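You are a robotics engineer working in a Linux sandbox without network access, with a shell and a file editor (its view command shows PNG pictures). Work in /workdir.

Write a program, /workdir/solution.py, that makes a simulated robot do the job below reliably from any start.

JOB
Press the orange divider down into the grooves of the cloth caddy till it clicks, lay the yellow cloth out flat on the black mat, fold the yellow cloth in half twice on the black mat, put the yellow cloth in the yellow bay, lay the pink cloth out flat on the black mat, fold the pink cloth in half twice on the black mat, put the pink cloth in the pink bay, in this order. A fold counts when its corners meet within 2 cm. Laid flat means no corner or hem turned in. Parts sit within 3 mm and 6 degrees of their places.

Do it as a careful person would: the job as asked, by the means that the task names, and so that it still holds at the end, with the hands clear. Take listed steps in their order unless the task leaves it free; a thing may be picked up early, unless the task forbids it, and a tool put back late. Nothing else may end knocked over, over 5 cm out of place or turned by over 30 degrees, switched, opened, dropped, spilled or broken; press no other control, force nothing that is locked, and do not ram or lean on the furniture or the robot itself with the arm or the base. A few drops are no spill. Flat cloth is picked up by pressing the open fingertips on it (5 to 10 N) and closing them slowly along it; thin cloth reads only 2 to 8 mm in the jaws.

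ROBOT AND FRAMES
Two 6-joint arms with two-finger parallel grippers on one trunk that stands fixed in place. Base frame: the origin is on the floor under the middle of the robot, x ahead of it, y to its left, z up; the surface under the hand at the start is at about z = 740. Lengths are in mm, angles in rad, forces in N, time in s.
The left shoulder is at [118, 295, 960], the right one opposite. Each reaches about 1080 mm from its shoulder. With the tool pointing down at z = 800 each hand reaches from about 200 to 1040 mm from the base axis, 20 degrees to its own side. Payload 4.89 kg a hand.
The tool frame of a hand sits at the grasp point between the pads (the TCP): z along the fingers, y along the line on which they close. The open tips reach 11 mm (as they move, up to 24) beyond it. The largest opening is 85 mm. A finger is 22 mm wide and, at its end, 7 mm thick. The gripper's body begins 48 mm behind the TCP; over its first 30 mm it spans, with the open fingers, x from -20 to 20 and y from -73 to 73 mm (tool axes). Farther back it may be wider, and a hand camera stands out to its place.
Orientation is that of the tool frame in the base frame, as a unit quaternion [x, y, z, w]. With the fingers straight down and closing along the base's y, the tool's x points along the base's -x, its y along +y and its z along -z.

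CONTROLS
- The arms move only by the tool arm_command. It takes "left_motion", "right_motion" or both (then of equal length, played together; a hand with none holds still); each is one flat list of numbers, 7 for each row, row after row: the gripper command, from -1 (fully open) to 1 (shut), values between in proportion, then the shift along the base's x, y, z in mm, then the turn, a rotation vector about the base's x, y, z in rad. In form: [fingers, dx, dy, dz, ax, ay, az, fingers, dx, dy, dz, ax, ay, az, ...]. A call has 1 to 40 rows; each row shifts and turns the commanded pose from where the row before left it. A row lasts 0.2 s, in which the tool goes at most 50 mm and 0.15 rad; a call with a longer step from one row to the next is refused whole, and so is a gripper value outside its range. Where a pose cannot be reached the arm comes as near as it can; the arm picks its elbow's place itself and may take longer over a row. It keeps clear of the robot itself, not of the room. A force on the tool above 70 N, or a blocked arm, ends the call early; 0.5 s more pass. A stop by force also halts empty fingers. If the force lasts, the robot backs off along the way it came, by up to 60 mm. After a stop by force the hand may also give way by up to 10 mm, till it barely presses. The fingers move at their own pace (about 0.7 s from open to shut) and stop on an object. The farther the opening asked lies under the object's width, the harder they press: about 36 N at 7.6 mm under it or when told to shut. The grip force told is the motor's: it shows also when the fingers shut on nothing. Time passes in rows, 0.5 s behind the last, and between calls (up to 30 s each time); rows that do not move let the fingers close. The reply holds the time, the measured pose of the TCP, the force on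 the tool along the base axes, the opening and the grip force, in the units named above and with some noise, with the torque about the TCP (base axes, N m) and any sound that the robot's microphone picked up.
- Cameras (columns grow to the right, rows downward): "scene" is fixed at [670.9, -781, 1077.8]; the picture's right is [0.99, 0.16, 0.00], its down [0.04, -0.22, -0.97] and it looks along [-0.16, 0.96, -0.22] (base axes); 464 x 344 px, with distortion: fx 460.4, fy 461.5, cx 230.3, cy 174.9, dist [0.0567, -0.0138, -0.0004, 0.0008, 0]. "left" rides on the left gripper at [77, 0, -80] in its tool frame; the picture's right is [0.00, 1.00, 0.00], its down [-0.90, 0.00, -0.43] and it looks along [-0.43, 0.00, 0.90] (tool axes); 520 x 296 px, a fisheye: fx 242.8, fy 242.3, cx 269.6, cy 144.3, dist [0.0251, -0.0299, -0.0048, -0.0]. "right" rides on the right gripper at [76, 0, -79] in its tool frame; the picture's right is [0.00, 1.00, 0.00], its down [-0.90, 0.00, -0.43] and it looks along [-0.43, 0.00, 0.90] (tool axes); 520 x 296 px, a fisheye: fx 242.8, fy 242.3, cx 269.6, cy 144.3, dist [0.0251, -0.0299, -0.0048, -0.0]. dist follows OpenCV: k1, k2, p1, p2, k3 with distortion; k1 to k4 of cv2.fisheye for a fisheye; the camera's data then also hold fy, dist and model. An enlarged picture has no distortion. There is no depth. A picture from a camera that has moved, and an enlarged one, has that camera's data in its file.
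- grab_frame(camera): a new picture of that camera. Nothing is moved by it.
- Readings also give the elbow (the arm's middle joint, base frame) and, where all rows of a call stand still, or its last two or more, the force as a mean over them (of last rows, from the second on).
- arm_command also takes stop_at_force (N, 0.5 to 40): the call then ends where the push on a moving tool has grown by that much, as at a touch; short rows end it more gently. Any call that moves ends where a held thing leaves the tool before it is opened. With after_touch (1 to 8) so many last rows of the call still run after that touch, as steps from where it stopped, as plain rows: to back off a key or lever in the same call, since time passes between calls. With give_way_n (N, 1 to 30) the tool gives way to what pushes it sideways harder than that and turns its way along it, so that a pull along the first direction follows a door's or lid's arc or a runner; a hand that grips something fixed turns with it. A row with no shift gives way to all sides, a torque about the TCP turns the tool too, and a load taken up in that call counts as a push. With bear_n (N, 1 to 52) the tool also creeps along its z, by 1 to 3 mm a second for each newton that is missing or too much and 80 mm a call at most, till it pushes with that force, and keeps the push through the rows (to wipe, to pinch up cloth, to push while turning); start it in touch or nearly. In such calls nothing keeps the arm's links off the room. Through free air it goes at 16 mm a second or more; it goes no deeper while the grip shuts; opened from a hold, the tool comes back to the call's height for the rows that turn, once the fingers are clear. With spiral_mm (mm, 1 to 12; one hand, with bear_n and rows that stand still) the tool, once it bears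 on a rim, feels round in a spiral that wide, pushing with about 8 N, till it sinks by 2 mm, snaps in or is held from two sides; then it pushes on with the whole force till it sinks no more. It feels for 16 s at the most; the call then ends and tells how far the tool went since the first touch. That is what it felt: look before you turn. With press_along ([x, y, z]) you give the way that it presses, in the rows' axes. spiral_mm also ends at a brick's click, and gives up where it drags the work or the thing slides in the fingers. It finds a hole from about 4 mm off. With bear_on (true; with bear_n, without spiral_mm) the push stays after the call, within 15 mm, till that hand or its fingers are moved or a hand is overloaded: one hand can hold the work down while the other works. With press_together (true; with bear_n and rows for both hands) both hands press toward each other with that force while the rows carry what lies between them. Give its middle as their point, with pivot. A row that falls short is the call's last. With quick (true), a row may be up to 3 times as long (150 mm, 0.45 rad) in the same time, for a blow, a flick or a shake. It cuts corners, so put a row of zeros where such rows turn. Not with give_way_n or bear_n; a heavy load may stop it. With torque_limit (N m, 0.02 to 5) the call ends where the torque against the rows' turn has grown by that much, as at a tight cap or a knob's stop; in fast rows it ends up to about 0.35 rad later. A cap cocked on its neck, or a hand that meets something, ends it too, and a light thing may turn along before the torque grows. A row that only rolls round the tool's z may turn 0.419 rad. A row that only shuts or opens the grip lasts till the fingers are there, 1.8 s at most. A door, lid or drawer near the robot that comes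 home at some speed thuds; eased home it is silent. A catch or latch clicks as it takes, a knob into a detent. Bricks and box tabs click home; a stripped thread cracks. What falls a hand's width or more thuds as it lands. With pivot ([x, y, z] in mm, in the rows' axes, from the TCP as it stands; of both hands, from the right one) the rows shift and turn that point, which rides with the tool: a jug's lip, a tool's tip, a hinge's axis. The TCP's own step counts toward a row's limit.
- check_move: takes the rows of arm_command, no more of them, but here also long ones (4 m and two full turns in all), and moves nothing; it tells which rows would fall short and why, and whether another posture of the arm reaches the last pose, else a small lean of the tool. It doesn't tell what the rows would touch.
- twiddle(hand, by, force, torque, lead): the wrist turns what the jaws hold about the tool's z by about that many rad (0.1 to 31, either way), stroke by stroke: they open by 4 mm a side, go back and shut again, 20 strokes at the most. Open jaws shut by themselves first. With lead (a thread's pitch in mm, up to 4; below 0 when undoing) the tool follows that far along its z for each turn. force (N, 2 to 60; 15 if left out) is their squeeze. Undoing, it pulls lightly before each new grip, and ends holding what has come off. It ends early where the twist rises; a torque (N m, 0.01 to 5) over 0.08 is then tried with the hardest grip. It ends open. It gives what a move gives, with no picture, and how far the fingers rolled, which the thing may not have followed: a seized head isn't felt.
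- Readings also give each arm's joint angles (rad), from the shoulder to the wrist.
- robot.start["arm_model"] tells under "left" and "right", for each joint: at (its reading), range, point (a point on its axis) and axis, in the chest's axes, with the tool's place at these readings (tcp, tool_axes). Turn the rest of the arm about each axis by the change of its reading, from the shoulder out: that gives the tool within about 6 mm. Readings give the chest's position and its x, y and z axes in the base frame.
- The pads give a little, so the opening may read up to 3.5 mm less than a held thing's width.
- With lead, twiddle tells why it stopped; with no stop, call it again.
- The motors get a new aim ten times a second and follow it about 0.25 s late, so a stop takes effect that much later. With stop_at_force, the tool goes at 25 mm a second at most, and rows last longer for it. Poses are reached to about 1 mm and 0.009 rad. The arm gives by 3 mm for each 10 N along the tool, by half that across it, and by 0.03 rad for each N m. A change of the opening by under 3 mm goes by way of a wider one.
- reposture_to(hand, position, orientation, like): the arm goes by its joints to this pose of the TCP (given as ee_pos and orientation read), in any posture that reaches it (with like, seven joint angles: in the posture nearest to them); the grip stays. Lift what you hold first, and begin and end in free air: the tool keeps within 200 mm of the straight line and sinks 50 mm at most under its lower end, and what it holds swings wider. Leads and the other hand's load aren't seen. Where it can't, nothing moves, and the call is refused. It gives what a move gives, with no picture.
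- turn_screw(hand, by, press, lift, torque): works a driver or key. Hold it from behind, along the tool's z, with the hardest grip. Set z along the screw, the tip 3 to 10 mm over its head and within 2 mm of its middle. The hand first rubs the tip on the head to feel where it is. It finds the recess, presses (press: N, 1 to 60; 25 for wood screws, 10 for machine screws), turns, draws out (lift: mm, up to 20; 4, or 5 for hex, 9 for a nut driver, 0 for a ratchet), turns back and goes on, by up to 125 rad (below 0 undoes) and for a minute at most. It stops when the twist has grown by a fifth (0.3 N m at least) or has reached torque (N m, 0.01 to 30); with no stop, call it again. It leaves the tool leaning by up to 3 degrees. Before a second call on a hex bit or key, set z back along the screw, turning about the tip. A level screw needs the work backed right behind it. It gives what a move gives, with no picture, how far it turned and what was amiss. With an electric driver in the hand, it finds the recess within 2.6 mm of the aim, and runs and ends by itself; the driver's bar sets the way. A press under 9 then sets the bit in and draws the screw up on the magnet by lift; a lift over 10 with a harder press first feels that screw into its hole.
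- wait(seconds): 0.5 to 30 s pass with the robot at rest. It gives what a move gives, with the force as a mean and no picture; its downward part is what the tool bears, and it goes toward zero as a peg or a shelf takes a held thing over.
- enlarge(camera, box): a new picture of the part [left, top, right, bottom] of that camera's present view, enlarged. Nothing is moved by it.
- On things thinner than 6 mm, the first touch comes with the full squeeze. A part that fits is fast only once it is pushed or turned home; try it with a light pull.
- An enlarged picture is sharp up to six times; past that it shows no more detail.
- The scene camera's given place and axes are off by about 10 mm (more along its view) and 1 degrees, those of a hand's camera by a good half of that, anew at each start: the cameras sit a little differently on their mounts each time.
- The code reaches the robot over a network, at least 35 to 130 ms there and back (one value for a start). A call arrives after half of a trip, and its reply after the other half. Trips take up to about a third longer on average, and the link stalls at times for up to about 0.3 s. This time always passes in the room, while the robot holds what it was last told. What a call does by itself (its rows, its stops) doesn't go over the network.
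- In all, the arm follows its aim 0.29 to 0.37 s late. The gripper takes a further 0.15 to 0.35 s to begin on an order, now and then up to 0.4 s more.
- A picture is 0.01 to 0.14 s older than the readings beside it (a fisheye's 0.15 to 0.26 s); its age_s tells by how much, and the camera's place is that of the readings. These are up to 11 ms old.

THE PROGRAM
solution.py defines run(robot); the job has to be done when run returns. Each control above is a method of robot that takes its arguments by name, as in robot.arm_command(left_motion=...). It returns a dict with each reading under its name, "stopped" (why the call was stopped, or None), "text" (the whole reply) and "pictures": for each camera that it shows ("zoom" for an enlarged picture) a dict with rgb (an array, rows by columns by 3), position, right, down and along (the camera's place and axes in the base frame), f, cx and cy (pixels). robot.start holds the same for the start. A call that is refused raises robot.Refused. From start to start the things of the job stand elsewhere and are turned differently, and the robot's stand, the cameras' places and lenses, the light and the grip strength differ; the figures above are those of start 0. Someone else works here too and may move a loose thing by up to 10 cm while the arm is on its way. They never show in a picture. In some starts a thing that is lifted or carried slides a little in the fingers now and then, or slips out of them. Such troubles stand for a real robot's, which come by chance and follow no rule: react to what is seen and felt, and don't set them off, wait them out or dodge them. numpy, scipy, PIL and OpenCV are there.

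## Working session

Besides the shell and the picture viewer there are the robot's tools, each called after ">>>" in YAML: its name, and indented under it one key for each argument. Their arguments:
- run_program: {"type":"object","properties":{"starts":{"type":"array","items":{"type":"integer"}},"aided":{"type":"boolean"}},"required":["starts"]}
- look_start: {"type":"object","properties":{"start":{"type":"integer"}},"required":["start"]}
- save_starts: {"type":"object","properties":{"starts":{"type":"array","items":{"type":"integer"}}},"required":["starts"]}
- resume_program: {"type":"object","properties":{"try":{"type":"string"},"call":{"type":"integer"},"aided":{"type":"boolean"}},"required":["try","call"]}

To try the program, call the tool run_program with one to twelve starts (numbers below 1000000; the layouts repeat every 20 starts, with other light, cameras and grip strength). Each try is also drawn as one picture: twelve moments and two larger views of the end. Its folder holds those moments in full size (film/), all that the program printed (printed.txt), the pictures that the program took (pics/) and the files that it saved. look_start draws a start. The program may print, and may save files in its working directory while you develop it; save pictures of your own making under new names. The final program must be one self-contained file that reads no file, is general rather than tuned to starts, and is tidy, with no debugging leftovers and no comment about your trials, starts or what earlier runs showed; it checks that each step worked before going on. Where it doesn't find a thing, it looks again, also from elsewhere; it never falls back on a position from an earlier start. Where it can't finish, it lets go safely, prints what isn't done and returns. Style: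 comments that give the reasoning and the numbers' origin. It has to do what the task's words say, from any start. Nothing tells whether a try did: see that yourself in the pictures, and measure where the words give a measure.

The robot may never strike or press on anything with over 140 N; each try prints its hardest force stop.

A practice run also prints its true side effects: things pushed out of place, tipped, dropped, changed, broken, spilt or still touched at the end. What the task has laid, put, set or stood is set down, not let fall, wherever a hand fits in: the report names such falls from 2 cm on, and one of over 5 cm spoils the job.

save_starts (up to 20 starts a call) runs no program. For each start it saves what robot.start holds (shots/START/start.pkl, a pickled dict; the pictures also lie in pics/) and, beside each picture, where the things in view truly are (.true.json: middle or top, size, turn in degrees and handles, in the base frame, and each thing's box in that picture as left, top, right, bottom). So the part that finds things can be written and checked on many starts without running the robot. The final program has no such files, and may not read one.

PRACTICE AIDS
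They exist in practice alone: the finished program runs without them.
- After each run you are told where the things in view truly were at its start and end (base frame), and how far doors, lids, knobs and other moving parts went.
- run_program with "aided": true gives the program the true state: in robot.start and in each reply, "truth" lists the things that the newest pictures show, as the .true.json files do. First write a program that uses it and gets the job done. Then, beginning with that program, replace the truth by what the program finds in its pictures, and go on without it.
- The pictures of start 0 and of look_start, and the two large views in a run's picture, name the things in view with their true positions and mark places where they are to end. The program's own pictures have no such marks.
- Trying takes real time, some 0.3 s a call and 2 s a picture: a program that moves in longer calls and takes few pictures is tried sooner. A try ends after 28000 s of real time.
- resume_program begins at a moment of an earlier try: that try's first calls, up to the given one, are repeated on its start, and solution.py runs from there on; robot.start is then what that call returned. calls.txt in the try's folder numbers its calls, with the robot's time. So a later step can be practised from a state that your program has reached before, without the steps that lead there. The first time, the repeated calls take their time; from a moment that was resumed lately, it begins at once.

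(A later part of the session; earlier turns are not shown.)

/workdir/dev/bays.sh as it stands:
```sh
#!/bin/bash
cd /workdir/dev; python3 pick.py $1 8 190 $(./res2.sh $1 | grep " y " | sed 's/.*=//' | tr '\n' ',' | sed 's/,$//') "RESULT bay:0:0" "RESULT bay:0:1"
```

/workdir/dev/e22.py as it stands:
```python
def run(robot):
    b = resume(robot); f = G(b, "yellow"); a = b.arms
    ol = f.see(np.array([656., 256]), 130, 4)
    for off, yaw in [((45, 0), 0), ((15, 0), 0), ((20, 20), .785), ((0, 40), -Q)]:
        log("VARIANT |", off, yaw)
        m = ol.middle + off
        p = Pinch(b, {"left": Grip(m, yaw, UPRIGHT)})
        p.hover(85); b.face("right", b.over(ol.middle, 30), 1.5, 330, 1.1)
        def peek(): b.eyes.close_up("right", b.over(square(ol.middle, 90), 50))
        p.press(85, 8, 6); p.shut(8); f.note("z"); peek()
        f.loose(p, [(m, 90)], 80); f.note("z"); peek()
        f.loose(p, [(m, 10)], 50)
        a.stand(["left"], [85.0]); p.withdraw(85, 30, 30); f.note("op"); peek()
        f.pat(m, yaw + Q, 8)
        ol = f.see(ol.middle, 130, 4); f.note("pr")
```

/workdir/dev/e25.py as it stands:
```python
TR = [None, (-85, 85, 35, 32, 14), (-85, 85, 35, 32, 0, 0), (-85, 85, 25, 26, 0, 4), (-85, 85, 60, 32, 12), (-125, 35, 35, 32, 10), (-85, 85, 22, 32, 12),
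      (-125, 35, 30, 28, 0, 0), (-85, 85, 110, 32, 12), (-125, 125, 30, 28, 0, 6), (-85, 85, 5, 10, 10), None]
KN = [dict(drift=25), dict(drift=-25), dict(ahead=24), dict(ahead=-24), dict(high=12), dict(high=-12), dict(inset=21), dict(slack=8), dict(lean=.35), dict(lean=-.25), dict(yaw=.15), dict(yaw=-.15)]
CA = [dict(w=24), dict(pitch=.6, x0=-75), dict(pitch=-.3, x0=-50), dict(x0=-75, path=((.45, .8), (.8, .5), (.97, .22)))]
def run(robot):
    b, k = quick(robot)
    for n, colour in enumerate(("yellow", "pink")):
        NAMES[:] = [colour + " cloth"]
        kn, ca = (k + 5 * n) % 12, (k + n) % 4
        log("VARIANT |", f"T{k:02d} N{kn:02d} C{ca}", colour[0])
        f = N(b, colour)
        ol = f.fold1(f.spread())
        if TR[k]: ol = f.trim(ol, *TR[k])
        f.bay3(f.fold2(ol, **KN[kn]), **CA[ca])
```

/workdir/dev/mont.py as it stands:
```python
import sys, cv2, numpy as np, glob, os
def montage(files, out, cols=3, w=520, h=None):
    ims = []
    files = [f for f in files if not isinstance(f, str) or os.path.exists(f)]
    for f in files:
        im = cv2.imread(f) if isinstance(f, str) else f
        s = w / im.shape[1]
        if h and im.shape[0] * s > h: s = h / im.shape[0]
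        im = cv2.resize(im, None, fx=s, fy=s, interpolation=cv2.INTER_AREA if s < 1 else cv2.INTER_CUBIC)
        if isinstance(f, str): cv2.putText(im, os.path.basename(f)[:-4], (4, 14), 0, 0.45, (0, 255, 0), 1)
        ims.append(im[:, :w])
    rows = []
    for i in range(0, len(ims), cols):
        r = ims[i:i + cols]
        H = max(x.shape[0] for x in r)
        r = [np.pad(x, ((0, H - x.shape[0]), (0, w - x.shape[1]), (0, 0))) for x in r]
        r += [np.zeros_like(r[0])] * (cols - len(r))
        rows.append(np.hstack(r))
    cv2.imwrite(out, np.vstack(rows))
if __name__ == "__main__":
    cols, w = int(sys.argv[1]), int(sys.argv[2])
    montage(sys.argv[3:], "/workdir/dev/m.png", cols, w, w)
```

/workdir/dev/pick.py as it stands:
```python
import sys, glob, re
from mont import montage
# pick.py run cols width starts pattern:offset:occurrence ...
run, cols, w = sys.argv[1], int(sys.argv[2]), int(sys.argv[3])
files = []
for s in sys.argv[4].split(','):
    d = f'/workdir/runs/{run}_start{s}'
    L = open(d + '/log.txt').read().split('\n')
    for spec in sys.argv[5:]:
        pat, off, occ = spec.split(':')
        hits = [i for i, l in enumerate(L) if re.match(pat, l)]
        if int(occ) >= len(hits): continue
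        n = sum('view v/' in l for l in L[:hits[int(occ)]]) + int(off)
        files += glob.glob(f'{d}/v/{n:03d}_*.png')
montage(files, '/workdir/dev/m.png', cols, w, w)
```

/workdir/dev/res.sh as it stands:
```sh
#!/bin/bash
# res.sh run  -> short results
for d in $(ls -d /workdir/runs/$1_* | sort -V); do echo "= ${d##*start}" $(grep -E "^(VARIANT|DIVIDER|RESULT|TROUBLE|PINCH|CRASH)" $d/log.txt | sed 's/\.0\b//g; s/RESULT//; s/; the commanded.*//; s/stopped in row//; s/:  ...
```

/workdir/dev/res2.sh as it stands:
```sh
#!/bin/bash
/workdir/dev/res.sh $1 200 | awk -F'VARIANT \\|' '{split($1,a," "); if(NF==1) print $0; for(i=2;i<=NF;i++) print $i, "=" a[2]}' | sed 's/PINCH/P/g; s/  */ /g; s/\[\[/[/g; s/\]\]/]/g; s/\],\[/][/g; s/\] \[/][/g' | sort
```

>>> run_program:
  starts: [280,281,282,283,284,285,286,287,288,289,290,291]
  aided: true

```text
start 280: the program ran to its end; ended at 634 s after 428 calls; force stops 0; side effects: none; picture: runs/038_start280/film.png
truly, at the start (base frame, mm): handled divider middle [620.0, -181.0, 788.0], turned 3.0 degrees; yellow cloth middle [630.0, 671.0, 755.0], its own corners [[554.0, 775.0, 747.0], [553.0, 568.0, 744.0], [705.0, 582.0, 741.0], [712.0, 776.0, 741.0]], 36% lying open; black mat top [730.0, 330.0, 740.0], turned 90.0 degrees; yellow bay top [828.0, 0.0, 744.0], turned 90.0 degrees; pink cloth middle [831.0, 671.0, 754.0], its own corners [[723.0, 769.0, 743.0], [744.0, 579.0, 741.0], [886.0, 574.0, 741.0], [900.0, 764.0, 741.0]], 37% lying open; pink bay top [632.0, 0.0, 744.0], turned 90.0 degrees; cloth caddy middle [730.0, 0.0, 760.0], turned -90.0 degrees; divider stand middle [620.0, -181.0, 751.0], turned 3.0 degrees
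truly, at the end (base frame, mm): handled divider middle [730.0, -2.0, 789.0], turned 90.0 degrees; yellow cloth middle [825.0, -2.0, 749.0], its own corners [[749.0, -73.0, 745.0], [752.0, -73.0, 751.0], [755.0, -70.0, 754.0], [762.0, -76.0, 752.0]], 27% lying open; black mat top [730.0, 330.0, 740.0], turned 90.0 degrees; yellow bay top [828.0, -1.0, 744.0], turned 90.0 degrees; pink cloth middle [645.0, 6.0, 750.0], its own corners [[712.0, -71.0, 752.0], [708.0, -71.0, 752.0], [706.0, -68.0, 754.0], [702.0, -69.0, 753.0]], 26% lying open; pink bay top [632.0, -2.0, 744.0], turned 90.0 degrees; silicone spacer middle [380.0, -305.0, 749.0], turned -90.0 degrees; silicone spacer middle [392.0, -355.0, 749.0], turned -90.0 degrees; carriage plate middle [540.0, -370.0, 762.0], turned -90.0 degrees; divider stand middle [620.0, -181.0, 751.0], turned 3.0 degrees; carriage rest middle [540.0, -370.0, 747.0], turned -90.0 degrees; silicone spacer middle [380.0, -405.0, 749.0], turned -90.0 degrees; silicone spacer middle [392.0, -455.0, 749.0], turned -90.0 degrees; belt clamp middle [380.0, -530.0, 749.0], turned -96.0 degrees; cloth caddy middle [730.0, -2.0, 760.0], turned -90.0 degrees

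start 281: the program ran to its end; ended at 610 s after 417 calls; force stops 0; side effects: none; picture: runs/038_start281/film.png
truly, at the start (base frame, mm): handled divider middle [673.0, -190.0, 788.0], turned 20.0 degrees; yellow cloth middle [630.0, 671.0, 755.0], its own corners [[554.0, 775.0, 747.0], [554.0, 568.0, 744.0], [705.0, 582.0, 741.0], [712.0, 776.0, 741.0]], 36% lying open; black mat top [730.0, 330.0, 740.0], turned 90.0 degrees; yellow bay top [828.0, 0.0, 744.0], turned 90.0 degrees; pink cloth middle [831.0, 671.0, 754.0], its own corners [[723.0, 769.0, 743.0], [744.0, 578.0, 741.0], [887.0, 573.0, 741.0], [900.0, 764.0, 741.0]], 37% lying open; pink bay top [632.0, 0.0, 744.0], turned 90.0 degrees; cloth caddy middle [730.0, 0.0, 760.0], turned -90.0 degrees; divider stand middle [673.0, -190.0, 751.0], turned 20.0 degrees; silicone spacer middle [380.0, -305.0, 749.0], turned -90.0 degrees
truly, at the end (base frame, mm): handled divider middle [731.0, 1.0, 789.0], turned 90.0 degrees; yellow cloth middle [831.0, -1.0, 752.0], its own corners [[754.0, -73.0, 745.0], [756.0, -67.0, 749.0], [756.0, -63.0, 752.0], [762.0, -68.0, 751.0]], 26% lying open; black mat top [730.0, 330.0, 740.0], turned 90.0 degrees; yellow bay top [829.0, 1.0, 744.0], turned 90.0 degrees; pink cloth middle [646.0, 7.0, 750.0], its own corners [[700.0, -74.0, 745.0], [699.0, -75.0, 746.0], [700.0, -74.0, 748.0], [708.0, -72.0, 751.0]], 27% lying open; pink bay top [633.0, 1.0, 744.0], turned 90.0 degrees; silicone spacer middle [380.0, -305.0, 749.0], turned -90.0 degrees; silicone spacer middle [392.0, -355.0, 749.0], turned -90.0 degrees; carriage plate middle [540.0, -370.0, 762.0], turned -90.0 degrees; carriage rest middle [540.0, -370.0, 747.0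], turned -90.0 degrees; silicone spacer middle [380.0, -405.0, 749.0], turned -90.0 degrees; divider stand middle [673.0, -190.0, 751.0], turned 20.0 degrees; silicone spacer middle [392.0, -455.0, 749.0], turned -90.0 degrees; belt clamp middle [380.0, -530.0, 749.0], turned -96.0 degrees; cloth caddy middle [731.0, 1.0, 760.0], turned -90.0 degrees

start 282: the program ran to its end; ended at 611 s after 386 calls; force stops 0; side effects: none; picture: runs/038_start282/film.png
truly, at the start (base frame, mm): handled divider middle [620.0, -191.0, 788.0], turned 12.0 degrees; yellow cloth middle [630.0, 671.0, 755.0], its own corners [[554.0, 775.0, 747.0], [554.0, 568.0, 744.0], [705.0, 582.0, 741.0], [712.0, 776.0, 741.0]], 36% lying open; black mat top [730.0, 330.0, 740.0], turned 90.0 degrees; yellow bay top [828.0, 0.0, 744.0], turned 90.0 degrees; pink cloth middle [831.0, 671.0, 754.0], its own corners [[723.0, 769.0, 743.0], [744.0, 578.0, 741.0], [887.0, 573.0, 741.0], [900.0, 764.0, 741.0]], 37% lying open; pink bay top [632.0, 0.0, 744.0], turned 90.0 degrees; cloth caddy middle [730.0, 0.0, 760.0], turned -90.0 degrees; divider stand middle [620.0, -191.0, 751.0], turned 12.0 degrees; silicone spacer middle [380.0, -305.0, 749.0], turned -90.0 degrees
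truly, at the end (base frame, mm): handled divider middle [731.0, 0.0, 789.0], turned 90.0 degrees; yellow cloth middle [836.0, -7.0, 753.0], its own corners [[763.0, -82.0, 745.0], [762.0, -76.0, 747.0], [763.0, -70.0, 750.0], [766.0, -72.0, 752.0]], 23% lying open; black mat top [730.0, 330.0, 740.0], turned 90.0 degrees; yellow bay top [829.0, 0.0, 744.0], turned 90.0 degrees; pink cloth middle [650.0, 2.0, 751.0], its own corners [[713.0, -72.0, 750.0], [709.0, -76.0, 750.0], [707.0, -76.0, 751.0], [709.0, -76.0, 753.0]], 26% lying open; pink bay top [633.0, 0.0, 744.0], turned 90.0 degrees; silicone spacer middle [380.0, -305.0, 749.0], turned -90.0 degrees; silicone spacer middle [392.0, -355.0, 749.0], turned -90.0 degrees; divider stand middle [620.0, -191.0, 751.0], turned 12.0 degrees; carriage plate middle [540.0, -370.0, 762.0], turned -90.0 degrees; carriage rest middle [540.0, -370.0, 747.0], turned -90.0 degrees; silicone spacer middle [380.0, -405.0, 749.0], turned -90.0 degrees; silicone spacer middle [392.0, -455.0, 749.0], turned -90.0 degrees; belt clamp middle [380.0, -530.0, 749.0], turned -96.0 degrees; cloth caddy middle [731.0, 0.0, 760.0], turned -90.0 degrees

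start 283: the program ran to its end; ended at 592 s after 383 calls; force stops 0; side effects: none; picture: runs/038_start283/film.png
truly, at the start (base frame, mm): handled divider middle [780.0, -194.0, 788.0], turned 11.0 degrees; yellow cloth middle [630.0, 671.0, 755.0], its own corners [[554.0, 775.0, 747.0], [554.0, 568.0, 744.0], [705.0, 582.0, 741.0], [712.0, 776.0, 741.0]], 36% lying open; black mat top [730.0, 330.0, 740.0], turned 90.0 degrees; yellow bay top [828.0, 0.0, 744.0], turned 90.0 degrees; pink cloth middle [831.0, 671.0, 754.0], its own corners [[723.0, 769.0, 743.0], [744.0, 578.0, 741.0], [887.0, 573.0, 741.0], [900.0, 764.0, 741.0]], 37% lying open; pink bay top [632.0, 0.0, 744.0], turned 90.0 degrees; cloth caddy middle [730.0, 0.0, 760.0], turned -90.0 degrees; divider stand middle [780.0, -194.0, 751.0], turned 11.0 degrees
truly, at the end (base frame, mm): handled divider middle [731.0, 0.0, 789.0], turned 90.0 degrees; yellow cloth middle [825.0, -1.0, 748.0], its own corners [[751.0, -79.0, 745.0], [754.0, -75.0, 749.0], [756.0, -70.0, 754.0], [763.0, -70.0, 755.0]], 27% lying open; black mat top [730.0, 330.0, 740.0], turned 90.0 degrees; yellow bay top [829.0, 0.0, 744.0], turned 90.0 degrees; pink cloth middle [640.0, 5.0, 748.0], its own corners [[703.0, -81.0, 745.0], [700.0, -77.0, 747.0], [695.0, -77.0, 755.0], [698.0, -71.0, 755.0]], 26% lying open; pink bay top [633.0, 0.0, 744.0], turned 90.0 degrees; silicone spacer middle [380.0, -305.0, 749.0], turned -90.0 degrees; silicone spacer middle [392.0, -355.0, 749.0], turned -90.0 degrees; carriage plate middle [540.0, -370.0, 762.0], turned -90.0 degrees; carriage rest middle [540.0, -370.0, 747.0], turned -90.0 degrees; silicone spacer middle [380.0, -405.0, 749.0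], turned -90.0 degrees; silicone spacer middle [392.0, -455.0, 749.0], turned -90.0 degrees; belt clamp middle [380.0, -530.0, 749.0], turned -96.0 degrees; divider stand middle [780.0, -194.0, 751.0], turned 11.0 degrees; cloth caddy middle [731.0, 0.0, 760.0], turned -90.0 degrees

start 284: the program ran to its end; ended at 667 s after 453 calls; force stops 0; side effects: none; picture: runs/038_start284/film.png
truly, at the start (base frame, mm): handled divider middle [726.0, -195.0, 788.0], turned -13.0 degrees; yellow cloth middle [630.0, 671.0, 755.0], its own corners [[554.0, 775.0, 747.0], [554.0, 568.0, 744.0], [705.0, 582.0, 741.0], [712.0, 776.0, 741.0]], 36% lying open; black mat top [730.0, 330.0, 740.0], turned 90.0 degrees; yellow bay top [828.0, 0.0, 744.0], turned 90.0 degrees; pink cloth middle [831.0, 671.0, 754.0], its own corners [[723.0, 769.0, 743.0], [744.0, 578.0, 741.0], [887.0, 573.0, 741.0], [900.0, 764.0, 741.0]], 37% lying open; pink bay top [632.0, 0.0, 744.0], turned 90.0 degrees; cloth caddy middle [730.0, 0.0, 760.0], turned -90.0 degrees; divider stand middle [726.0, -195.0, 751.0], turned -13.0 degrees
truly, at the end (base frame, mm): handled divider middle [732.0, -1.0, 789.0], turned 90.0 degrees; yellow cloth middle [834.0, -3.0, 749.0], its own corners [[764.0, -78.0, 745.0], [760.0, -69.0, 751.0], [758.0, -65.0, 754.0], [765.0, -72.0, 751.0]], 27% lying open; black mat top [730.0, 330.0, 740.0], turned 90.0 degrees; yellow bay top [830.0, -1.0, 744.0], turned 90.0 degrees; pink cloth middle [645.0, 10.0, 750.0], its own corners [[709.0, -68.0, 751.0], [706.0, -66.0, 752.0], [697.0, -70.0, 757.0], [701.0, -67.0, 759.0]], 26% lying open; pink bay top [634.0, -1.0, 744.0], turned 90.0 degrees; silicone spacer middle [380.0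, -305.0, 749.0], turned -90.0 degrees; silicone spacer middle [392.0, -355.0, 749.0], turned -90.0 degrees; carriage plate middle [540.0, -370.0, 762.0], turned -90.0 degrees; silicone spacer middle [380.0, -405.0, 749.0], turned -90.0 degrees; silicone spacer middle [392.0, -455.0, 749.0], turned -90.0 degrees; divider stand middle [726.0, -195.0, 751.0], turned -13.0 degrees; belt clamp middle [380.0, -530.0, 749.0], turned -96.0 degrees; cloth caddy middle [732.0, -1.0, 760.0], turned -90.0 degrees

start 285: the program ran to its end; ended at 651 s after 440 calls; force stops 0; side effects: none; picture: runs/038_start285/film.png
truly, at the start (base frame, mm): handled divider middle [632.0, -184.0, 788.0], turned 22.0 degrees; yellow cloth middle [630.0, 671.0, 755.0], its own corners [[554.0, 775.0, 747.0], [554.0, 568.0, 744.0], [705.0, 582.0, 741.0], [712.0, 776.0, 741.0]], 36% lying open; black mat top [730.0, 330.0, 740.0], turned 90.0 degrees; yellow bay top [828.0, 0.0, 744.0], turned 90.0 degrees; pink cloth middle [831.0, 671.0, 754.0], its own corners [[723.0, 769.0, 743.0], [744.0, 578.0, 741.0], [887.0, 573.0, 741.0], [900.0, 764.0, 741.0]], 37% lying open; pink bay top [632.0, 0.0, 744.0], turned 90.0 degrees; cloth caddy middle [730.0, 0.0, 760.0], turned -90.0 degrees; divider stand middle [632.0, -184.0, 751.0], turned 22.0 degrees; silicone spacer middle [380.0, -305.0, 749.0], turned -90.0 degrees; carriage plate middle [540.0, -370.0, 762.0], turned -90.0 degrees; carriage rest middle [540.0, -370.0, 747.0], turned -90.0 degrees
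truly, at the end (base frame, mm): handled divider middle [731.0, 1.0, 789.0], turned 91.0 degrees; yellow cloth middle [832.0, -3.0, 749.0], its own corners [[755.0, -70.0, 747.0], [756.0, -66.0, 748.0], [758.0, -69.0, 753.0], [763.0, -74.0, 752.0]], 26% lying open; black mat top [730.0, 330.0, 740.0], turned 90.0 degrees; yellow bay top [829.0, 1.0, 744.0], turned 90.0 degrees; pink cloth middle [647.0, 12.0, 750.0], its own corners [[709.0, -69.0, 748.0], [698.0, -72.0, 748.0], [699.0, -71.0, 750.0], [703.0, -68.0, 758.0]], 26% lying open; pink bay top [633.0, 0.0, 744.0], turned 90.0 degrees; silicone spacer middle [380.0, -305.0, 749.0], turned -90.0 degrees; silicone spacer middle [392.0, -355.0, 749.0], turned -90.0 degrees; carriage plate middle [540.0, -370.0, 762.0], turned -90.0 degrees; divider stand middle [632.0, -184.0, 751.0], turned 22.0 degrees; carriage rest middle [540.0, -370.0, 747.0], turned -90.0 degrees; silicone spacer middle [380.0, -405.0, 749.0], turned -90.0 degrees; silicone spacer middle [392.0, -455.0, 749.0], turned -90.0 degrees; belt clamp middle [380.0, -530.0, 749.0], turned -96.0 degrees; cloth caddy middle [731.0, 1.0, 760.0], turned -90.0 degrees

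start 286: the program ran to its end; ended at 610 s after 387 calls; force stops 0; side effects: none; picture: runs/038_start286/film.png
truly, at the start (base frame, mm): handled divider middle [607.0, -171.0, 788.0], turned -6.0 degrees; yellow cloth middle [630.0, 671.0, 755.0], its own corners [[554.0, 775.0, 747.0], [554.0, 568.0, 744.0], [705.0, 582.0, 741.0], [712.0, 776.0, 741.0]], 36% lying open; black mat top [730.0, 330.0, 740.0], turned 90.0 degrees; yellow bay top [828.0, 0.0, 744.0], turned 90.0 degrees; pink cloth middle [831.0, 671.0, 754.0], its own corners [[723.0, 769.0, 743.0], [744.0, 578.0, 741.0], [887.0, 573.0, 741.0], [900.0, 764.0, 741.0]], 37% lying open; pink bay top [632.0, 0.0, 744.0], turned 90.0 degrees; cloth caddy middle [730.0, 0.0, 760.0], turned -90.0 degrees; divider stand middle [607.0, -171.0, 751.0], turned -6.0 degrees; silicone spacer middle [380.0, -305.0, 749.0], turned -90.0 degrees
truly, at the end (base frame, mm): handled divider middle [731.0, 0.0, 789.0], turned 90.0 degrees; yellow cloth middle [832.0, 0.0, 749.0], its own corners [[759.0, -73.0, 745.0], [756.0, -68.0, 748.0], [759.0, -63.0, 751.0], [763.0, -68.0, 755.0]], 27% lying open; black mat top [730.0, 330.0, 740.0], turned 90.0 degrees; yellow bay top [829.0, 0.0, 744.0], turned 90.0 degrees; pink cloth middle [642.0, 8.0, 751.0], its own corners [[711.0, -72.0, 747.0], [708.0, -68.0, 748.0], [705.0, -64.0, 750.0], [706.0, -61.0, 752.0]], 25% lying open; pink bay top [633.0, 0.0, 744.0], turned 90.0 degrees; silicone spacer middle [380.0, -305.0, 749.0], turned -90.0 degrees; silicone spacer middle [392.0, -355.0, 749.0], turned -90.0 degrees; divider stand middle [607.0, -171.0, 751.0], turned -6.0 degrees; carriage plate middle [540.0, -370.0, 762.0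], turned -90.0 degrees; carriage rest middle [540.0, -370.0, 747.0], turned -90.0 degrees; silicone spacer middle [380.0, -405.0, 749.0], turned -90.0 degrees; silicone spacer middle [392.0, -455.0, 749.0], turned -90.0 degrees; belt clamp middle [380.0, -530.0, 749.0], turned -96.0 degrees; cloth caddy middle [731.0, 0.0, 760.0], turned -90.0 degrees

start 287: the program ran to its end; ended at 725 s after 481 calls; force stops 0; side effects: none; picture: runs/038_start287/film.png
truly, at the start (base frame, mm): handled divider middle [612.0, -170.0, 788.0], turned 1.0 degrees; yellow cloth middle [630.0, 671.0, 755.0], its own corners [[554.0, 775.0, 747.0], [554.0, 568.0, 744.0], [705.0, 582.0, 741.0], [712.0, 776.0, 741.0]], 36% lying open; black mat top [730.0, 330.0, 740.0], turned 90.0 degrees; yellow bay top [828.0, 0.0, 744.0], turned 90.0 degrees; pink cloth middle [831.0, 671.0, 754.0], its own corners [[723.0, 769.0, 743.0], [744.0, 578.0, 741.0], [887.0, 573.0, 741.0], [900.0, 764.0, 741.0]], 37% lying open; pink bay top [632.0, 0.0, 744.0], turned 90.0 degrees; cloth caddy middle [730.0, 0.0, 760.0], turned -90.0 degrees; divider stand middle [612.0, -170.0, 751.0], turned 1.0 degrees
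truly, at the end (base frame, mm): handled divider middle [731.0, 0.0, 789.0], turned 90.0 degrees; yellow cloth middle [827.0, 0.0, 750.0], its own corners [[754.0, -68.0, 745.0], [738.0, -53.0, 747.0], [734.0, -32.0, 745.0], [767.0, -80.0, 746.0]], 28% lying open; black mat top [730.0, 330.0, 740.0], turned 90.0 degrees; yellow bay top [829.0, 0.0, 744.0], turned 90.0 degrees; pink cloth middle [646.0, 5.0, 752.0], its own corners [[688.0, -82.0, 745.0], [682.0, -82.0, 746.0], [682.0, -77.0, 750.0], [692.0, -80.0, 746.0]], 25% lying open; pink bay top [633.0, 0.0, 744.0], turned 90.0 degrees; silicone spacer middle [380.0, -305.0, 749.0], turned -90.0 degrees; silicone spacer middle [392.0, -355.0, 749.0], turned -90.0 degrees; divider stand middle [612.0, -169.0, 751.0], turned 1.0 degrees; carriage plate middle [540.0, -370.0, 762.0], turned -90.0 degrees; carriage rest middle [540.0, -370.0, 747.0], turned -90.0 degrees; silicone spacer middle [380.0, -405.0, 749.0], turned -90.0 degrees; silicone spacer middle [392.0, -455.0, 749.0], turned -90.0 degrees; belt clamp middle [380.0, -530.0, 749.0], turned -96.0 degrees; cloth caddy middle [731.0, 0.0, 760.0], turned -90.0 degrees

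start 288: the program ran to its end; ended at 604 s after 402 calls; force stops 0; side effects: none; picture: runs/038_start288/film.png
truly, at the start (base frame, mm): handled divider middle [648.0, -204.0, 788.0], turned -6.0 degrees; yellow cloth middle [630.0, 671.0, 755.0], its own corners [[554.0, 775.0, 747.0], [553.0, 568.0, 744.0], [705.0, 582.0, 741.0], [712.0, 776.0, 741.0]], 36% lying open; black mat top [730.0, 330.0, 740.0], turned 90.0 degrees; yellow bay top [828.0, 0.0, 744.0], turned 90.0 degrees; pink cloth middle [831.0, 671.0, 754.0], its own corners [[723.0, 769.0, 743.0], [744.0, 579.0, 741.0], [886.0, 574.0, 741.0], [900.0, 764.0, 741.0]], 37% lying open; pink bay top [632.0, 0.0, 744.0], turned 90.0 degrees; cloth caddy middle [730.0, 0.0, 760.0], turned -90.0 degrees
truly, at the end (base frame, mm): handled divider middle [730.0, 0.0, 789.0], turned 90.0 degrees; yellow cloth middle [835.0, -6.0, 749.0], its own corners [[753.0, -70.0, 748.0], [756.0, -64.0, 749.0], [758.0, -62.0, 751.0], [759.0, -69.0, 752.0]], 26% lying open; black mat top [730.0, 330.0, 740.0], turned 90.0 degrees; yellow bay top [828.0, 0.0, 744.0], turned 90.0 degrees; pink cloth middle [646.0, 8.0, 749.0], its own corners [[717.0, -66.0, 751.0], [714.0, -71.0, 751.0], [702.0, -71.0, 747.0], [704.0, -68.0, 754.0]], 27% lying open; pink bay top [632.0, 0.0, 744.0], turned 90.0 degrees; silicone spacer middle [380.0, -305.0, 749.0], turned -90.0 degrees; silicone spacer middle [392.0, -355.0, 749.0], turned -90.0 degrees; carriage plate middle [540.0, -370.0, 762.0], turned -90.0 degrees; carriage rest middle [540.0, -370.0, 747.0], turned -90.0 degrees; silicone spacer middle [380.0, -405.0, 749.0], turned -90.0 degrees; divider stand middle [648.0, -204.0, 751.0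], turned -6.0 degrees; silicone spacer middle [392.0, -455.0, 749.0], turned -90.0 degrees; belt clamp middle [380.0, -530.0, 749.0], turned -96.0 degrees; cloth caddy middle [730.0, 0.0, 760.0], turned -90.0 degrees

start 289: the program ran to its end; ended at 617 s after 404 calls; force stops 0; side effects: none; picture: runs/038_start289/film.png
truly, at the start (base frame, mm): handled divider middle [644.0, -168.0, 788.0], turned -18.0 degrees; yellow cloth middle [630.0, 671.0, 755.0], its own corners [[554.0, 775.0, 747.0], [554.0, 568.0, 744.0], [705.0, 582.0, 741.0], [712.0, 776.0, 741.0]], 36% lying open; black mat top [730.0, 330.0, 740.0], turned 90.0 degrees; yellow bay top [828.0, 0.0, 744.0], turned 90.0 degrees; pink cloth middle [831.0, 671.0, 754.0], its own corners [[723.0, 769.0, 743.0], [744.0, 578.0, 741.0], [887.0, 573.0, 741.0], [900.0, 764.0, 741.0]], 37% lying open; pink bay top [632.0, 0.0, 744.0], turned 90.0 degrees; cloth caddy middle [730.0, 0.0, 760.0], turned -90.0 degrees; divider stand middle [644.0, -168.0, 751.0], turned -18.0 degrees
truly, at the end (base frame, mm): handled divider middle [731.0, 0.0, 789.0], turned 90.0 degrees; yellow cloth middle [834.0, -4.0, 749.0], its own corners [[752.0, -68.0, 745.0], [756.0, -66.0, 748.0], [758.0, -62.0, 750.0], [758.0, -68.0, 753.0]], 26% lying open; black mat top [730.0, 330.0, 740.0], turned 90.0 degrees; yellow bay top [829.0, 0.0, 744.0], turned 90.0 degrees; pink cloth middle [642.0, 8.0, 748.0], its own corners [[702.0, -79.0, 745.0], [699.0, -76.0, 747.0], [693.0, -75.0, 752.0], [698.0, -70.0, 753.0]], 27% lying open; pink bay top [633.0, 0.0, 744.0], turned 90.0 degrees; silicone spacer middle [380.0, -305.0, 749.0], turned -90.0 degrees; silicone spacer middle [392.0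, -355.0, 749.0], turned -90.0 degrees; carriage plate middle [540.0, -370.0, 762.0], turned -90.0 degrees; carriage rest middle [540.0, -370.0, 747.0], turned -90.0 degrees; silicone spacer middle [380.0, -405.0, 749.0], turned -90.0 degrees; divider stand middle [644.0, -168.0, 751.0], turned -18.0 degrees; silicone spacer middle [392.0, -455.0, 749.0], turned -90.0 degrees; belt clamp middle [380.0, -530.0, 749.0], turned -96.0 degrees; cloth caddy middle [731.0, 0.0, 760.0], turned -90.0 degrees

start 290: the program ran to its end; ended at 645 s after 431 calls; force stops 0; side effects: none; picture: runs/038_start290/film.png
truly, at the start (base frame, mm): handled divider middle [707.0, -206.0, 788.0], turned -4.0 degrees; yellow cloth middle [630.0, 671.0, 755.0], its own corners [[554.0, 775.0, 747.0], [554.0, 568.0, 744.0], [705.0, 582.0, 741.0], [712.0, 776.0, 741.0]], 36% lying open; black mat top [730.0, 330.0, 740.0], turned 90.0 degrees; yellow bay top [828.0, 0.0, 744.0], turned 90.0 degrees; pink cloth middle [831.0, 671.0, 754.0], its own corners [[723.0, 769.0, 743.0], [744.0, 578.0, 741.0], [887.0, 573.0, 741.0], [900.0, 764.0, 741.0]], 37% lying open; pink bay top [632.0, 0.0, 744.0], turned 90.0 degrees; cloth caddy middle [730.0, 0.0, 760.0], turned -90.0 degrees; divider stand middle [707.0, -206.0, 751.0], turned -4.0 degrees
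truly, at the end (base frame, mm): handled divider middle [731.0, 1.0, 789.0], turned 90.0 degrees; yellow cloth middle [835.0, 16.0, 751.0], its own corners [[777.0, -75.0, 745.0], [734.0, -7.0, 752.0], [740.0, -4.0, 750.0], [774.0, -68.0, 750.0]], 29% lying open; black mat top [730.0, 330.0, 740.0], turned 90.0 degrees; yellow bay top [829.0, 1.0, 744.0], turned 90.0 degrees; pink cloth middle [651.0, 8.0, 753.0], its own corners [[694.0, -78.0, 747.0], [704.0, -73.0, 745.0], [703.0, -75.0, 746.0], [710.0, -66.0, 746.0]], 25% lying open; pink bay top [633.0, 1.0, 744.0], turned 90.0 degrees; silicone spacer middle [380.0, -305.0, 749.0], turned -90.0 degrees; silicone spacer middle [392.0, -355.0, 749.0], turned -90.0 degrees; carriage plate middle [540.0, -370.0, 762.0], turned -90.0 degrees; carriage rest middle [540.0, -370.0, 747.0], turned -90.0 degrees; silicone spacer middle [380.0, -405.0, 749.0], turned -90.0 degrees; silicone spacer middle [392.0, -455.0, 749.0], turned -90.0 degrees; divider stand middle [707.0, -207.0, 751.0], turned -4.0 degrees; belt clamp middle [380.0, -530.0, 749.0], turned -96.0 degrees; cloth caddy middle [731.0, 1.0, 760.0], turned -90.0 degrees

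start 291: the program ran to its end; ended at 630 s after 400 calls; force stops 0; side effects: none; picture: runs/038_start291/film.png
truly, at the start (base frame, mm): handled divider middle [750.0, -177.0, 788.0], turned -26.0 degrees; yellow cloth middle [630.0, 671.0, 755.0], its own corners [[554.0, 775.0, 747.0], [554.0, 568.0, 744.0], [705.0, 582.0, 741.0], [712.0, 776.0, 741.0]], 36% lying open; black mat top [730.0, 330.0, 740.0], turned 90.0 degrees; yellow bay top [828.0, 0.0, 744.0], turned 90.0 degrees; pink cloth middle [831.0, 671.0, 754.0], its own corners [[723.0, 769.0, 743.0], [744.0, 578.0, 741.0], [887.0, 573.0, 741.0], [900.0, 764.0, 741.0]], 37% lying open; pink bay top [632.0, 0.0, 744.0], turned 90.0 degrees
truly, at the end (base frame, mm): handled divider middle [730.0, 2.0, 789.0], turned 90.0 degrees; yellow cloth middle [828.0, 3.0, 749.0], its own corners [[753.0, -67.0, 748.0], [753.0, -63.0, 749.0], [754.0, -61.0, 751.0], [755.0, -63.0, 752.0]], 26% lying open; black mat top [730.0, 330.0, 740.0], turned 90.0 degrees; yellow bay top [828.0, 2.0, 744.0], turned 90.0 degrees; pink cloth middle [658.0, 13.0, 752.0], its own corners [[702.0, -79.0, 745.0], [699.0, -78.0, 746.0], [689.0, -76.0, 746.0], [694.0, -80.0, 747.0]], 23% lying open; pink bay top [632.0, 1.0, 744.0], turned 90.0 degrees; silicone spacer middle [380.0, -305.0, 749.0], turned -90.0 degrees; silicone spacer middle [392.0, -355.0, 749.0], turned -90.0 degrees; carriage plate middle [540.0, -370.0, 762.0], turned -90.0 degrees; carriage rest middle [540.0, -370.0, 747.0], turned -90.0 degrees; silicone spacer middle [380.0, -405.0, 749.0], turned -90.0 degrees; silicone spacer middle [392.0, -455.0, 749.0], turned -90.0 degrees; divider stand middle [750.0, -177.0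, 751.0], turned -26.0 degrees; belt clamp middle [380.0, -530.0, 749.0], turned -96.0 degrees; cloth caddy middle [730.0, 2.0, 760.0], turned -90.0 degrees
```

```bash
cd /workdir/dev; ./res2.sh 038 | cut -c1-300; ./bays.sh 038
```

```text
 T0 p flat 4 P 2.8 2.7 f1 [-3,6][-3,1] 151 152 305 306 450 P 4.1 3.9 TROUBLE ply f2 [-7,8][0,2][-4,3] S11 h17 a28 157 152 154 154 230 P 6.6 z S16 d 4.00 S13 bay [6,-8][3,-4][1,3] S13 h35 a25 =286
 T0 p flat 4 P 2.8 2.8 f1 [-3,7][-2,0] 151 152 305 304 450 P 4.9 3.8 f2 [-8,13][-1,3][-5,9] S15 h19 a28 153 152 153 155 231 P 6.1 z S15 d 4.90 S8 bay [6,4][2,0][2,0] S7 h27 a26 =282
 T0 p flat 4 P 2.9 2.7 f1 [-3,6][-3,0] 151 152 306 303 449 P 4 3.5 f2 [-12,15][-4,6][-8,5] S19 h24 a28 163 153 155 155 233 P 6.2 z S9 d 4.20 S9 bay [-9,-3][1,2][7,9] S20 h30 a25 =290
 T0 y flat 3 P 2.4 2.2 f1 [-4,8][-2,2] 150 152 304 303 446 P 3.9 5.2 f2 [-9,14][-2,6][-8,8] S17 h18 a28 156 150 156 155 230 P 7.2 z S17 d 6.20 S20 bay [-6,-3][-3,-3][7,-6] S15 h19 a27 =280
 T0 y flat 3 P 2.7 3.7 f1 [-1,7][-1,0] 150 152 305 303 450 P 4.3 3.6 f2 [-5,14][-1,6][-5,7] S15 h16 a27 158 154 153 155 232 P 4.8 z S15 d 4.10 S14 bay [-5,-8][-2,-2][1,-7] S9 h20 a26 =288
 T0 y flat 5 P 3.1 3.8 f1 [-3,7][-3,1] 151 153 306 306 451 P 4.7 3.4 TROUBLE ply f2 [-9,12][-2,2][-9,7] S15 h19 a28 155 152 157 157 233 P 5.3 z S23 d 4.30 S20 bay [6,-13][2,-4][7,-7] S16 h21 a27 =284
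 T1 p flat 4 P 2.4 2 f1 [1,11][-2,2] 151 152 304 307 448 P 3.9 3.1 f2 [-10,22][-3,10][-4,8] S24 h23 a28 167 150 153 156 237 P 5.9 z S13 d 4.50 S9 bay [13,-3][10,-2][5,-4] S13 h37 a23 =291
 T1 p flat 4 P 3.1 2.7 f1 [-3,7][-2,2] 152 152 306 305 453 P 4.4 2.7 f2 [-6,14][0,6][0,9] S15 h26 a26 156 152 152 152 230 P 5.9 z S14 d 3.90 S20 bay [6,-5][0,-5][10,-3] S11 h31 a25 =287
 T1 p flat 4 P 3.8 3.7 f1 [-3,8][-4,0] 151 152 305 303 450 P 4 4 f2 [-5,10][0,3][1,0] S12 h16 a28 159 153 151 154 231 P 6.5 z S21 d 3.90 S28 bay [8,-4][5,0][3,6] S15 h22 a26 =283
 T1 y flat 3 P 2.7 2.7 f1 [-3,7][-1,3] 152 153 306 306 452 P 4.2 3.6 TROUBLE ply f2 [-6,13][4,-2][-3,6] S18 h28 a27 154 153 155 161 233 P 4.8 z S15 d 4.10 S11 bay [-3,-1][-2,3][5,-5] S11 h22 a26 =285
 T1 y flat 3 P 2.9 2.4 f1 [-2,10][-1,1] 151 152 306 305 450 P 3.9 3.5 f2 [-5,12][0,3][-2,5] S13 h17 a27 158 153 152 156 229 P 5.6 z S20 d 4.60 S19 bay [-2,-10][0,-4][6,-5] S12 h28 a26 =281
 T1 y flat 3 P 2.9 2.6 f1 [-1,7][-2,2] 151 153 306 307 452 P 4.9 3.6 f2 [-9,19][-3,8][-5,8] S21 h16 a28 163 154 155 155 233 P 4.8 z S19 d 4.00 S24 bay [-6,-6][-2,-4][0,-6] S10 h21 a26 =289
 T2 p flat 4 P 2.4 2.4 f1 [-3,9][-3,1] 151 151 303 305 446 P 5.3 4 f2 [-10,12][0,6][-4,6] S15 h16 a27 157 151 154 154 228 P 6.7 z S17 d 4.50 S12 bay [6,-3][2,-3][-4,-1] S10 h27 a26 =280
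 T2 p flat 4 P 2.8 2.2 f1 [-3,5][-3,1] 151 152 306 305 451 P 5 4.5 f2 [-11,17][-2,8][-4,5] S20 h17 a28 164 151 154 155 233 P 5.9 z S20 d 4.20 S12 bay [15,5][12,0][2,3] S16 h20 a27 =288
 T2 p flat 4 P 3 2.9 f1 [-5,5][-5,1] 151 152 307 305 451 P 3.6 3.1 f2 [-5,9][-1,3][5,1] S13 h26 a27 158 155 154 149 225 P 5 z S18 d 3.80 S16 bay [12,2][9,4][4,3] S13 h30 a26 =284
 T2 y flat 3 P 2.6 2.5 f1 [-2,7][-2,6] 150 153 306 308 445 P 2.8 4.4 f2 [-36,65][2,6][-37,61] S74 h36 a30 129 149 149 157 253 P 2.8 z S32 d 2.80 S63 bay [37,-71][-6,-3][34,-64] S80 h40 a28 =290
 T2 y flat 3 P 2.6 3.4 f1 [-1,12][2,2] 151 152 306 304 448 P 3.5 3.8 f2 [-6,13][1,6][1,2] S14 h19 a27 160 152 152 154 230 P 6.1 z S23 d 5.20 S26 bay [0,-12][-1,-6][2,-2] S13 h34 a23 =282
 T2 y flat 3 P 3.6 2.6 f1 [-1,9][0,1] 151 152 306 304 447 P 4.7 4 f2 [-9,16][-1,7][-2,6] S18 h18 a27 160 151 153 155 229 P 6.5 z S22 d 4.90 S19 bay [0,-10][-3,-5][4,-5] S11 h19 a27 =286
 T3 p flat 4 P 2.3 2.7 f1 [-2,8][-1,2] 152 152 306 308 453 P 4.2 3.5 TROUBLE ply f2 [-12,18][-2,7][-5,6] S21 h17 a28 166 152 154 155 237 P 5.9 z S23 d 4.60 S27 bay [10,2][-1,-1][4,3] S11 h23 a26 =285
 T3 p flat 4 P 2.7 2.4 f1 [-1,9][-1,2] 151 152 305 307 452 P 3.2 3 f2 [-9,11][-1,4][0,2] S14 h20 a27 161 152 152 154 231 P 6.2 z S16 d 4.60 S28 bay [0,0][-1,-1][8,2] S10 h24 a27 =281
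 T3 p flat 4 P 2.7 3 f1 [-2,7][-1,1] 151 152 306 307 452 P 4.6 3.6 f2 [-8,13][-1,5][-2,3] S15 h17 a27 161 152 152 155 233 P 6.2 z S20 d 3.80 S26 bay [9,-4][6,-1][5,5] S12 h19 a27 =289
 T3 y flat 3 P 2.8 2.7 f1 [-2,8][1,1] 150 152 304 302 447 P 4.7 5 f2 [-7,15][-2,6][-2,4] S16 h17 a28 162 151 152 155 231 P 4.9 z S17 d 3.90 S13 bay [-1,-6][-1,-2][1,-2] S6 h20 a26 =291
 T3 y flat 3 P 5 3.5 f1 [-3,6][-2,1] 149 152 303 301 444 P 3.3 3.9 f2 [-9,14][-3,7][1,-1] S18 h18 a28 164 151 152 152 230 P 7.1 z S19 d 5.40 S28 bay [-5,-9][-2,-5][7,0] S18 h19 a27 =283
 T3 y flat 9 P 2.9 2.7 f1 [-6,7][-1,5] 150 153 306 306 451 P 2.4 4.4 f2 [-43,78][2,16][-42,73] S89 h34 a30 119 106 125 163 259 P 2.8 z S40 d 2.50 S45 bay [20,-36][4,-21][33,-48] S58 h33 a28 =287
```

View /workdir/dev/m.png

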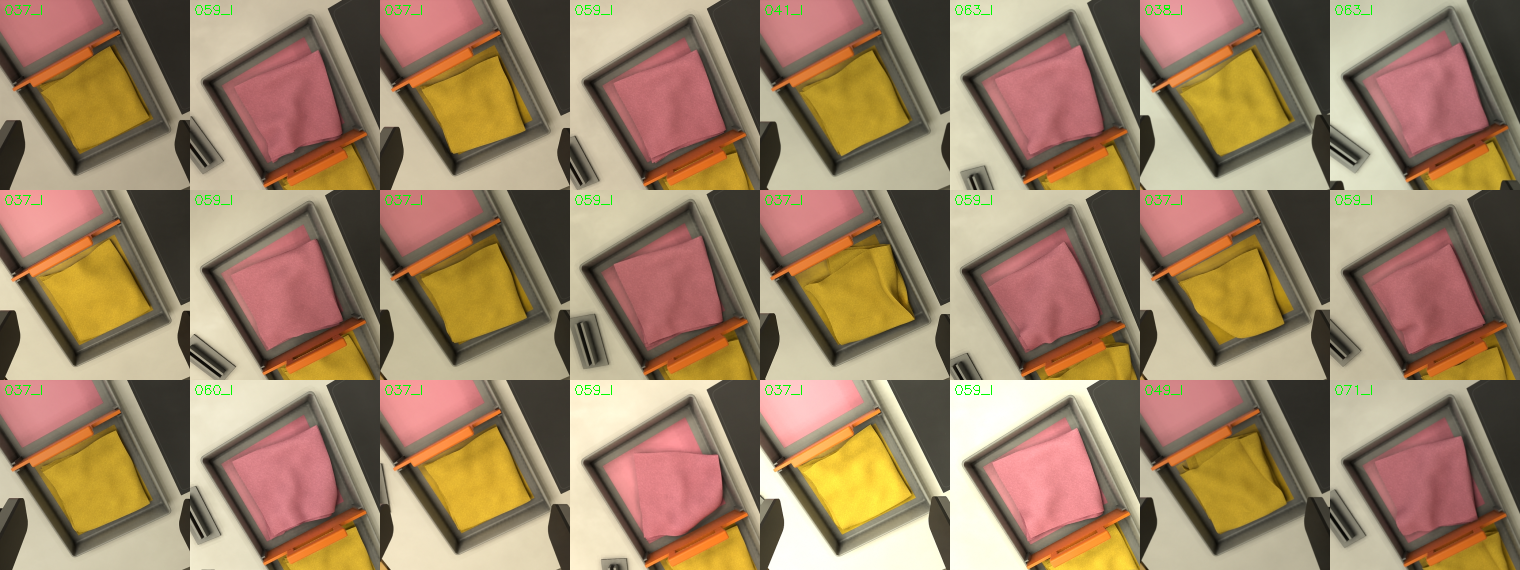

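```bash
cd /workdir/dev; ls -t e*.py | head -20 | tr '\n' ' '; for f in e20.py e21.py e22.py e23.py e24.py e25.py e26.py; do echo "--- $f"; grep -v "^\s*$" $f | tail -12 | cut -c1-200; done
```

```text
e29.py ed.py e28.py e27.py e26.py e25.py e24.py e23.py e21.py e22.py e20.py e19.py e18.py e17.py e16.py e15.py e14.py e13.py e12.py e11.py --- e20.py
    b, k = begin(robot)
    for n, colour in enumerate(("yellow", "pink")):
        modes = ["xx", "dx", "dd"][k % 3]; NAMES[:] = [colour + " cloth"]
        log("VARIANT |", modes, f"V{k // 3}", colour[0], f"F{k % 2}")
        f = K(b, colour)
        ol = f.fold1(f.spread(k % 2))
        for t in range(3):
            ok, ol = f.ridge2(ol, *V[(k // 3 + t) % 4])
            if ok: break
        else: return
        ol = f.relay(ol, modes)
        f.tobay(ol, modes)
--- e21.py
def run(robot):
    b, k = begin(robot)
    for n, colour in enumerate(("yellow", "pink")):
        NAMES[:] = [colour + " cloth"]
        w = (60, 85)[k % 2]; two = k // 2 % 2; s = (15, 22, 22)[k // 4]; iw = (50, 50, 0)[k // 4]
        log("VARIANT |", f"h{two + 1} w{w} s{s} i{iw}", colour[0])
        f = G(b, colour)
        ol = f.wide2(f.fold1(f.spread()), w, two)
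        f.bay1(ol, s, iw)
--- e22.py
    for off, yaw in [((45, 0), 0), ((15, 0), 0), ((20, 20), .785), ((0, 40), -Q)]:
        log("VARIANT |", off, yaw)
        m = ol.middle + off
        p = Pinch(b, {"left": Grip(m, yaw, UPRIGHT)})
        p.hover(85); b.face("right", b.over(ol.middle, 30), 1.5, 330, 1.1)
        def peek(): b.eyes.close_up("right", b.over(square(ol.middle, 90), 50))
        p.press(85, 8, 6); p.shut(8); f.note("z"); peek()
        f.loose(p, [(m, 90)], 80); f.note("z"); peek()
        f.loose(p, [(m, 10)], 50)
        a.stand(["left"], [85.0]); p.withdraw(85, 30, 30); f.note("op"); peek()
        f.pat(m, yaw + Q, 8)
        ol = f.see(ol.middle, 130, 4); f.note("pr")
--- e23.py
def run(robot):
    b = resume(robot); f = M(b, "yellow")
    ol = f.see(np.array([656., 256]), 130, 4); f.note("f2")
    for n, v in enumerate([(22, 66, .4, 4), (22, 66, .4, 4), (22, 85, .4, 4), (18, 55, .4, 4)]):
        log("VARIANT |", n, v)
        ol = f.flap(ol, *v, watch=n in (0, 3))
--- e24.py
def run(robot):
    b, k = begin(robot)
    for n, colour in enumerate(("yellow", "pink")):
        NAMES[:] = [colour + " cloth"]
        mode = k % 3; F = k // 3 % 2; P = k // 6
        log("VARIANT |", f"K{mode} F{F} P{P}", colour[0])
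        f = M(b, colour)
        ol = f.fold2(f.fold1(f.spread()), [(.7, .7), (.7, .1)][F])
        f.bay2(f.push(ol, [-4, 7][P]), mode)
--- e25.py
KN = [dict(drift=25), dict(drift=-25), dict(ahead=24), dict(ahead=-24), dict(high=12), dict(high=-12), dict(inset=21), dict(slack=8), dict(lean=.35), dict(lean=-.25), dict(yaw=.15), dict(yaw=-.15)]
CA = [dict(w=24), dict(pitch=.6, x0=-75), dict(pitch=-.3, x0=-50), dict(x0=-75, path=((.45, .8), (.8, .5), (.97, .22)))]
def run(robot):
    b, k = quick(robot)
    for n, colour in enumerate(("yellow", "pink")):
        NAMES[:] = [colour + " cloth"]
        kn, ca = (k + 5 * n) % 12, (k + n) % 4
        log("VARIANT |", f"T{k:02d} N{kn:02d} C{ca}", colour[0])
        f = N(b, colour)
        ol = f.fold1(f.spread())
        if TR[k]: ol = f.trim(ol, *TR[k])
        f.bay3(f.fold2(ol, **KN[kn]), **CA[ca])
--- e26.py
CA = [dict(), dict(PITCH=.9, BEGIN=-85), dict(LAST=.5), dict(PITCH=.3, BEGIN=-68)]
F1 = [(0, 0, 0), (3, 0, 0), (-3, 0, 0), (0, 0, 8)]
def run(robot):
    b, k = quick(robot)
    for n, colour in enumerate(CLOTHS):
        NAMES[:] = [colour + " cloth"]
        f = ClothJob(b, colour)
        f.TILT = [12, 20, 28][k % 3]; ca = k % 4; f1 = (k // 3 + n) % 4
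        f.__dict__.update(CA[ca]); f.FIRST = F1[f1]
        log("VARIANT |", f"C{ca} T{f.TILT} F{f1}", colour[0])
        f.run()
```

```bash
cd /workdir/dev; python3 pick.py 038 4 380 289,288,290,287 "RESULT f1:0:0" "RESULT f1:1:0" "RESULT f1:3:0" "RESULT f2:0:0"
```

```text
(no output)
```

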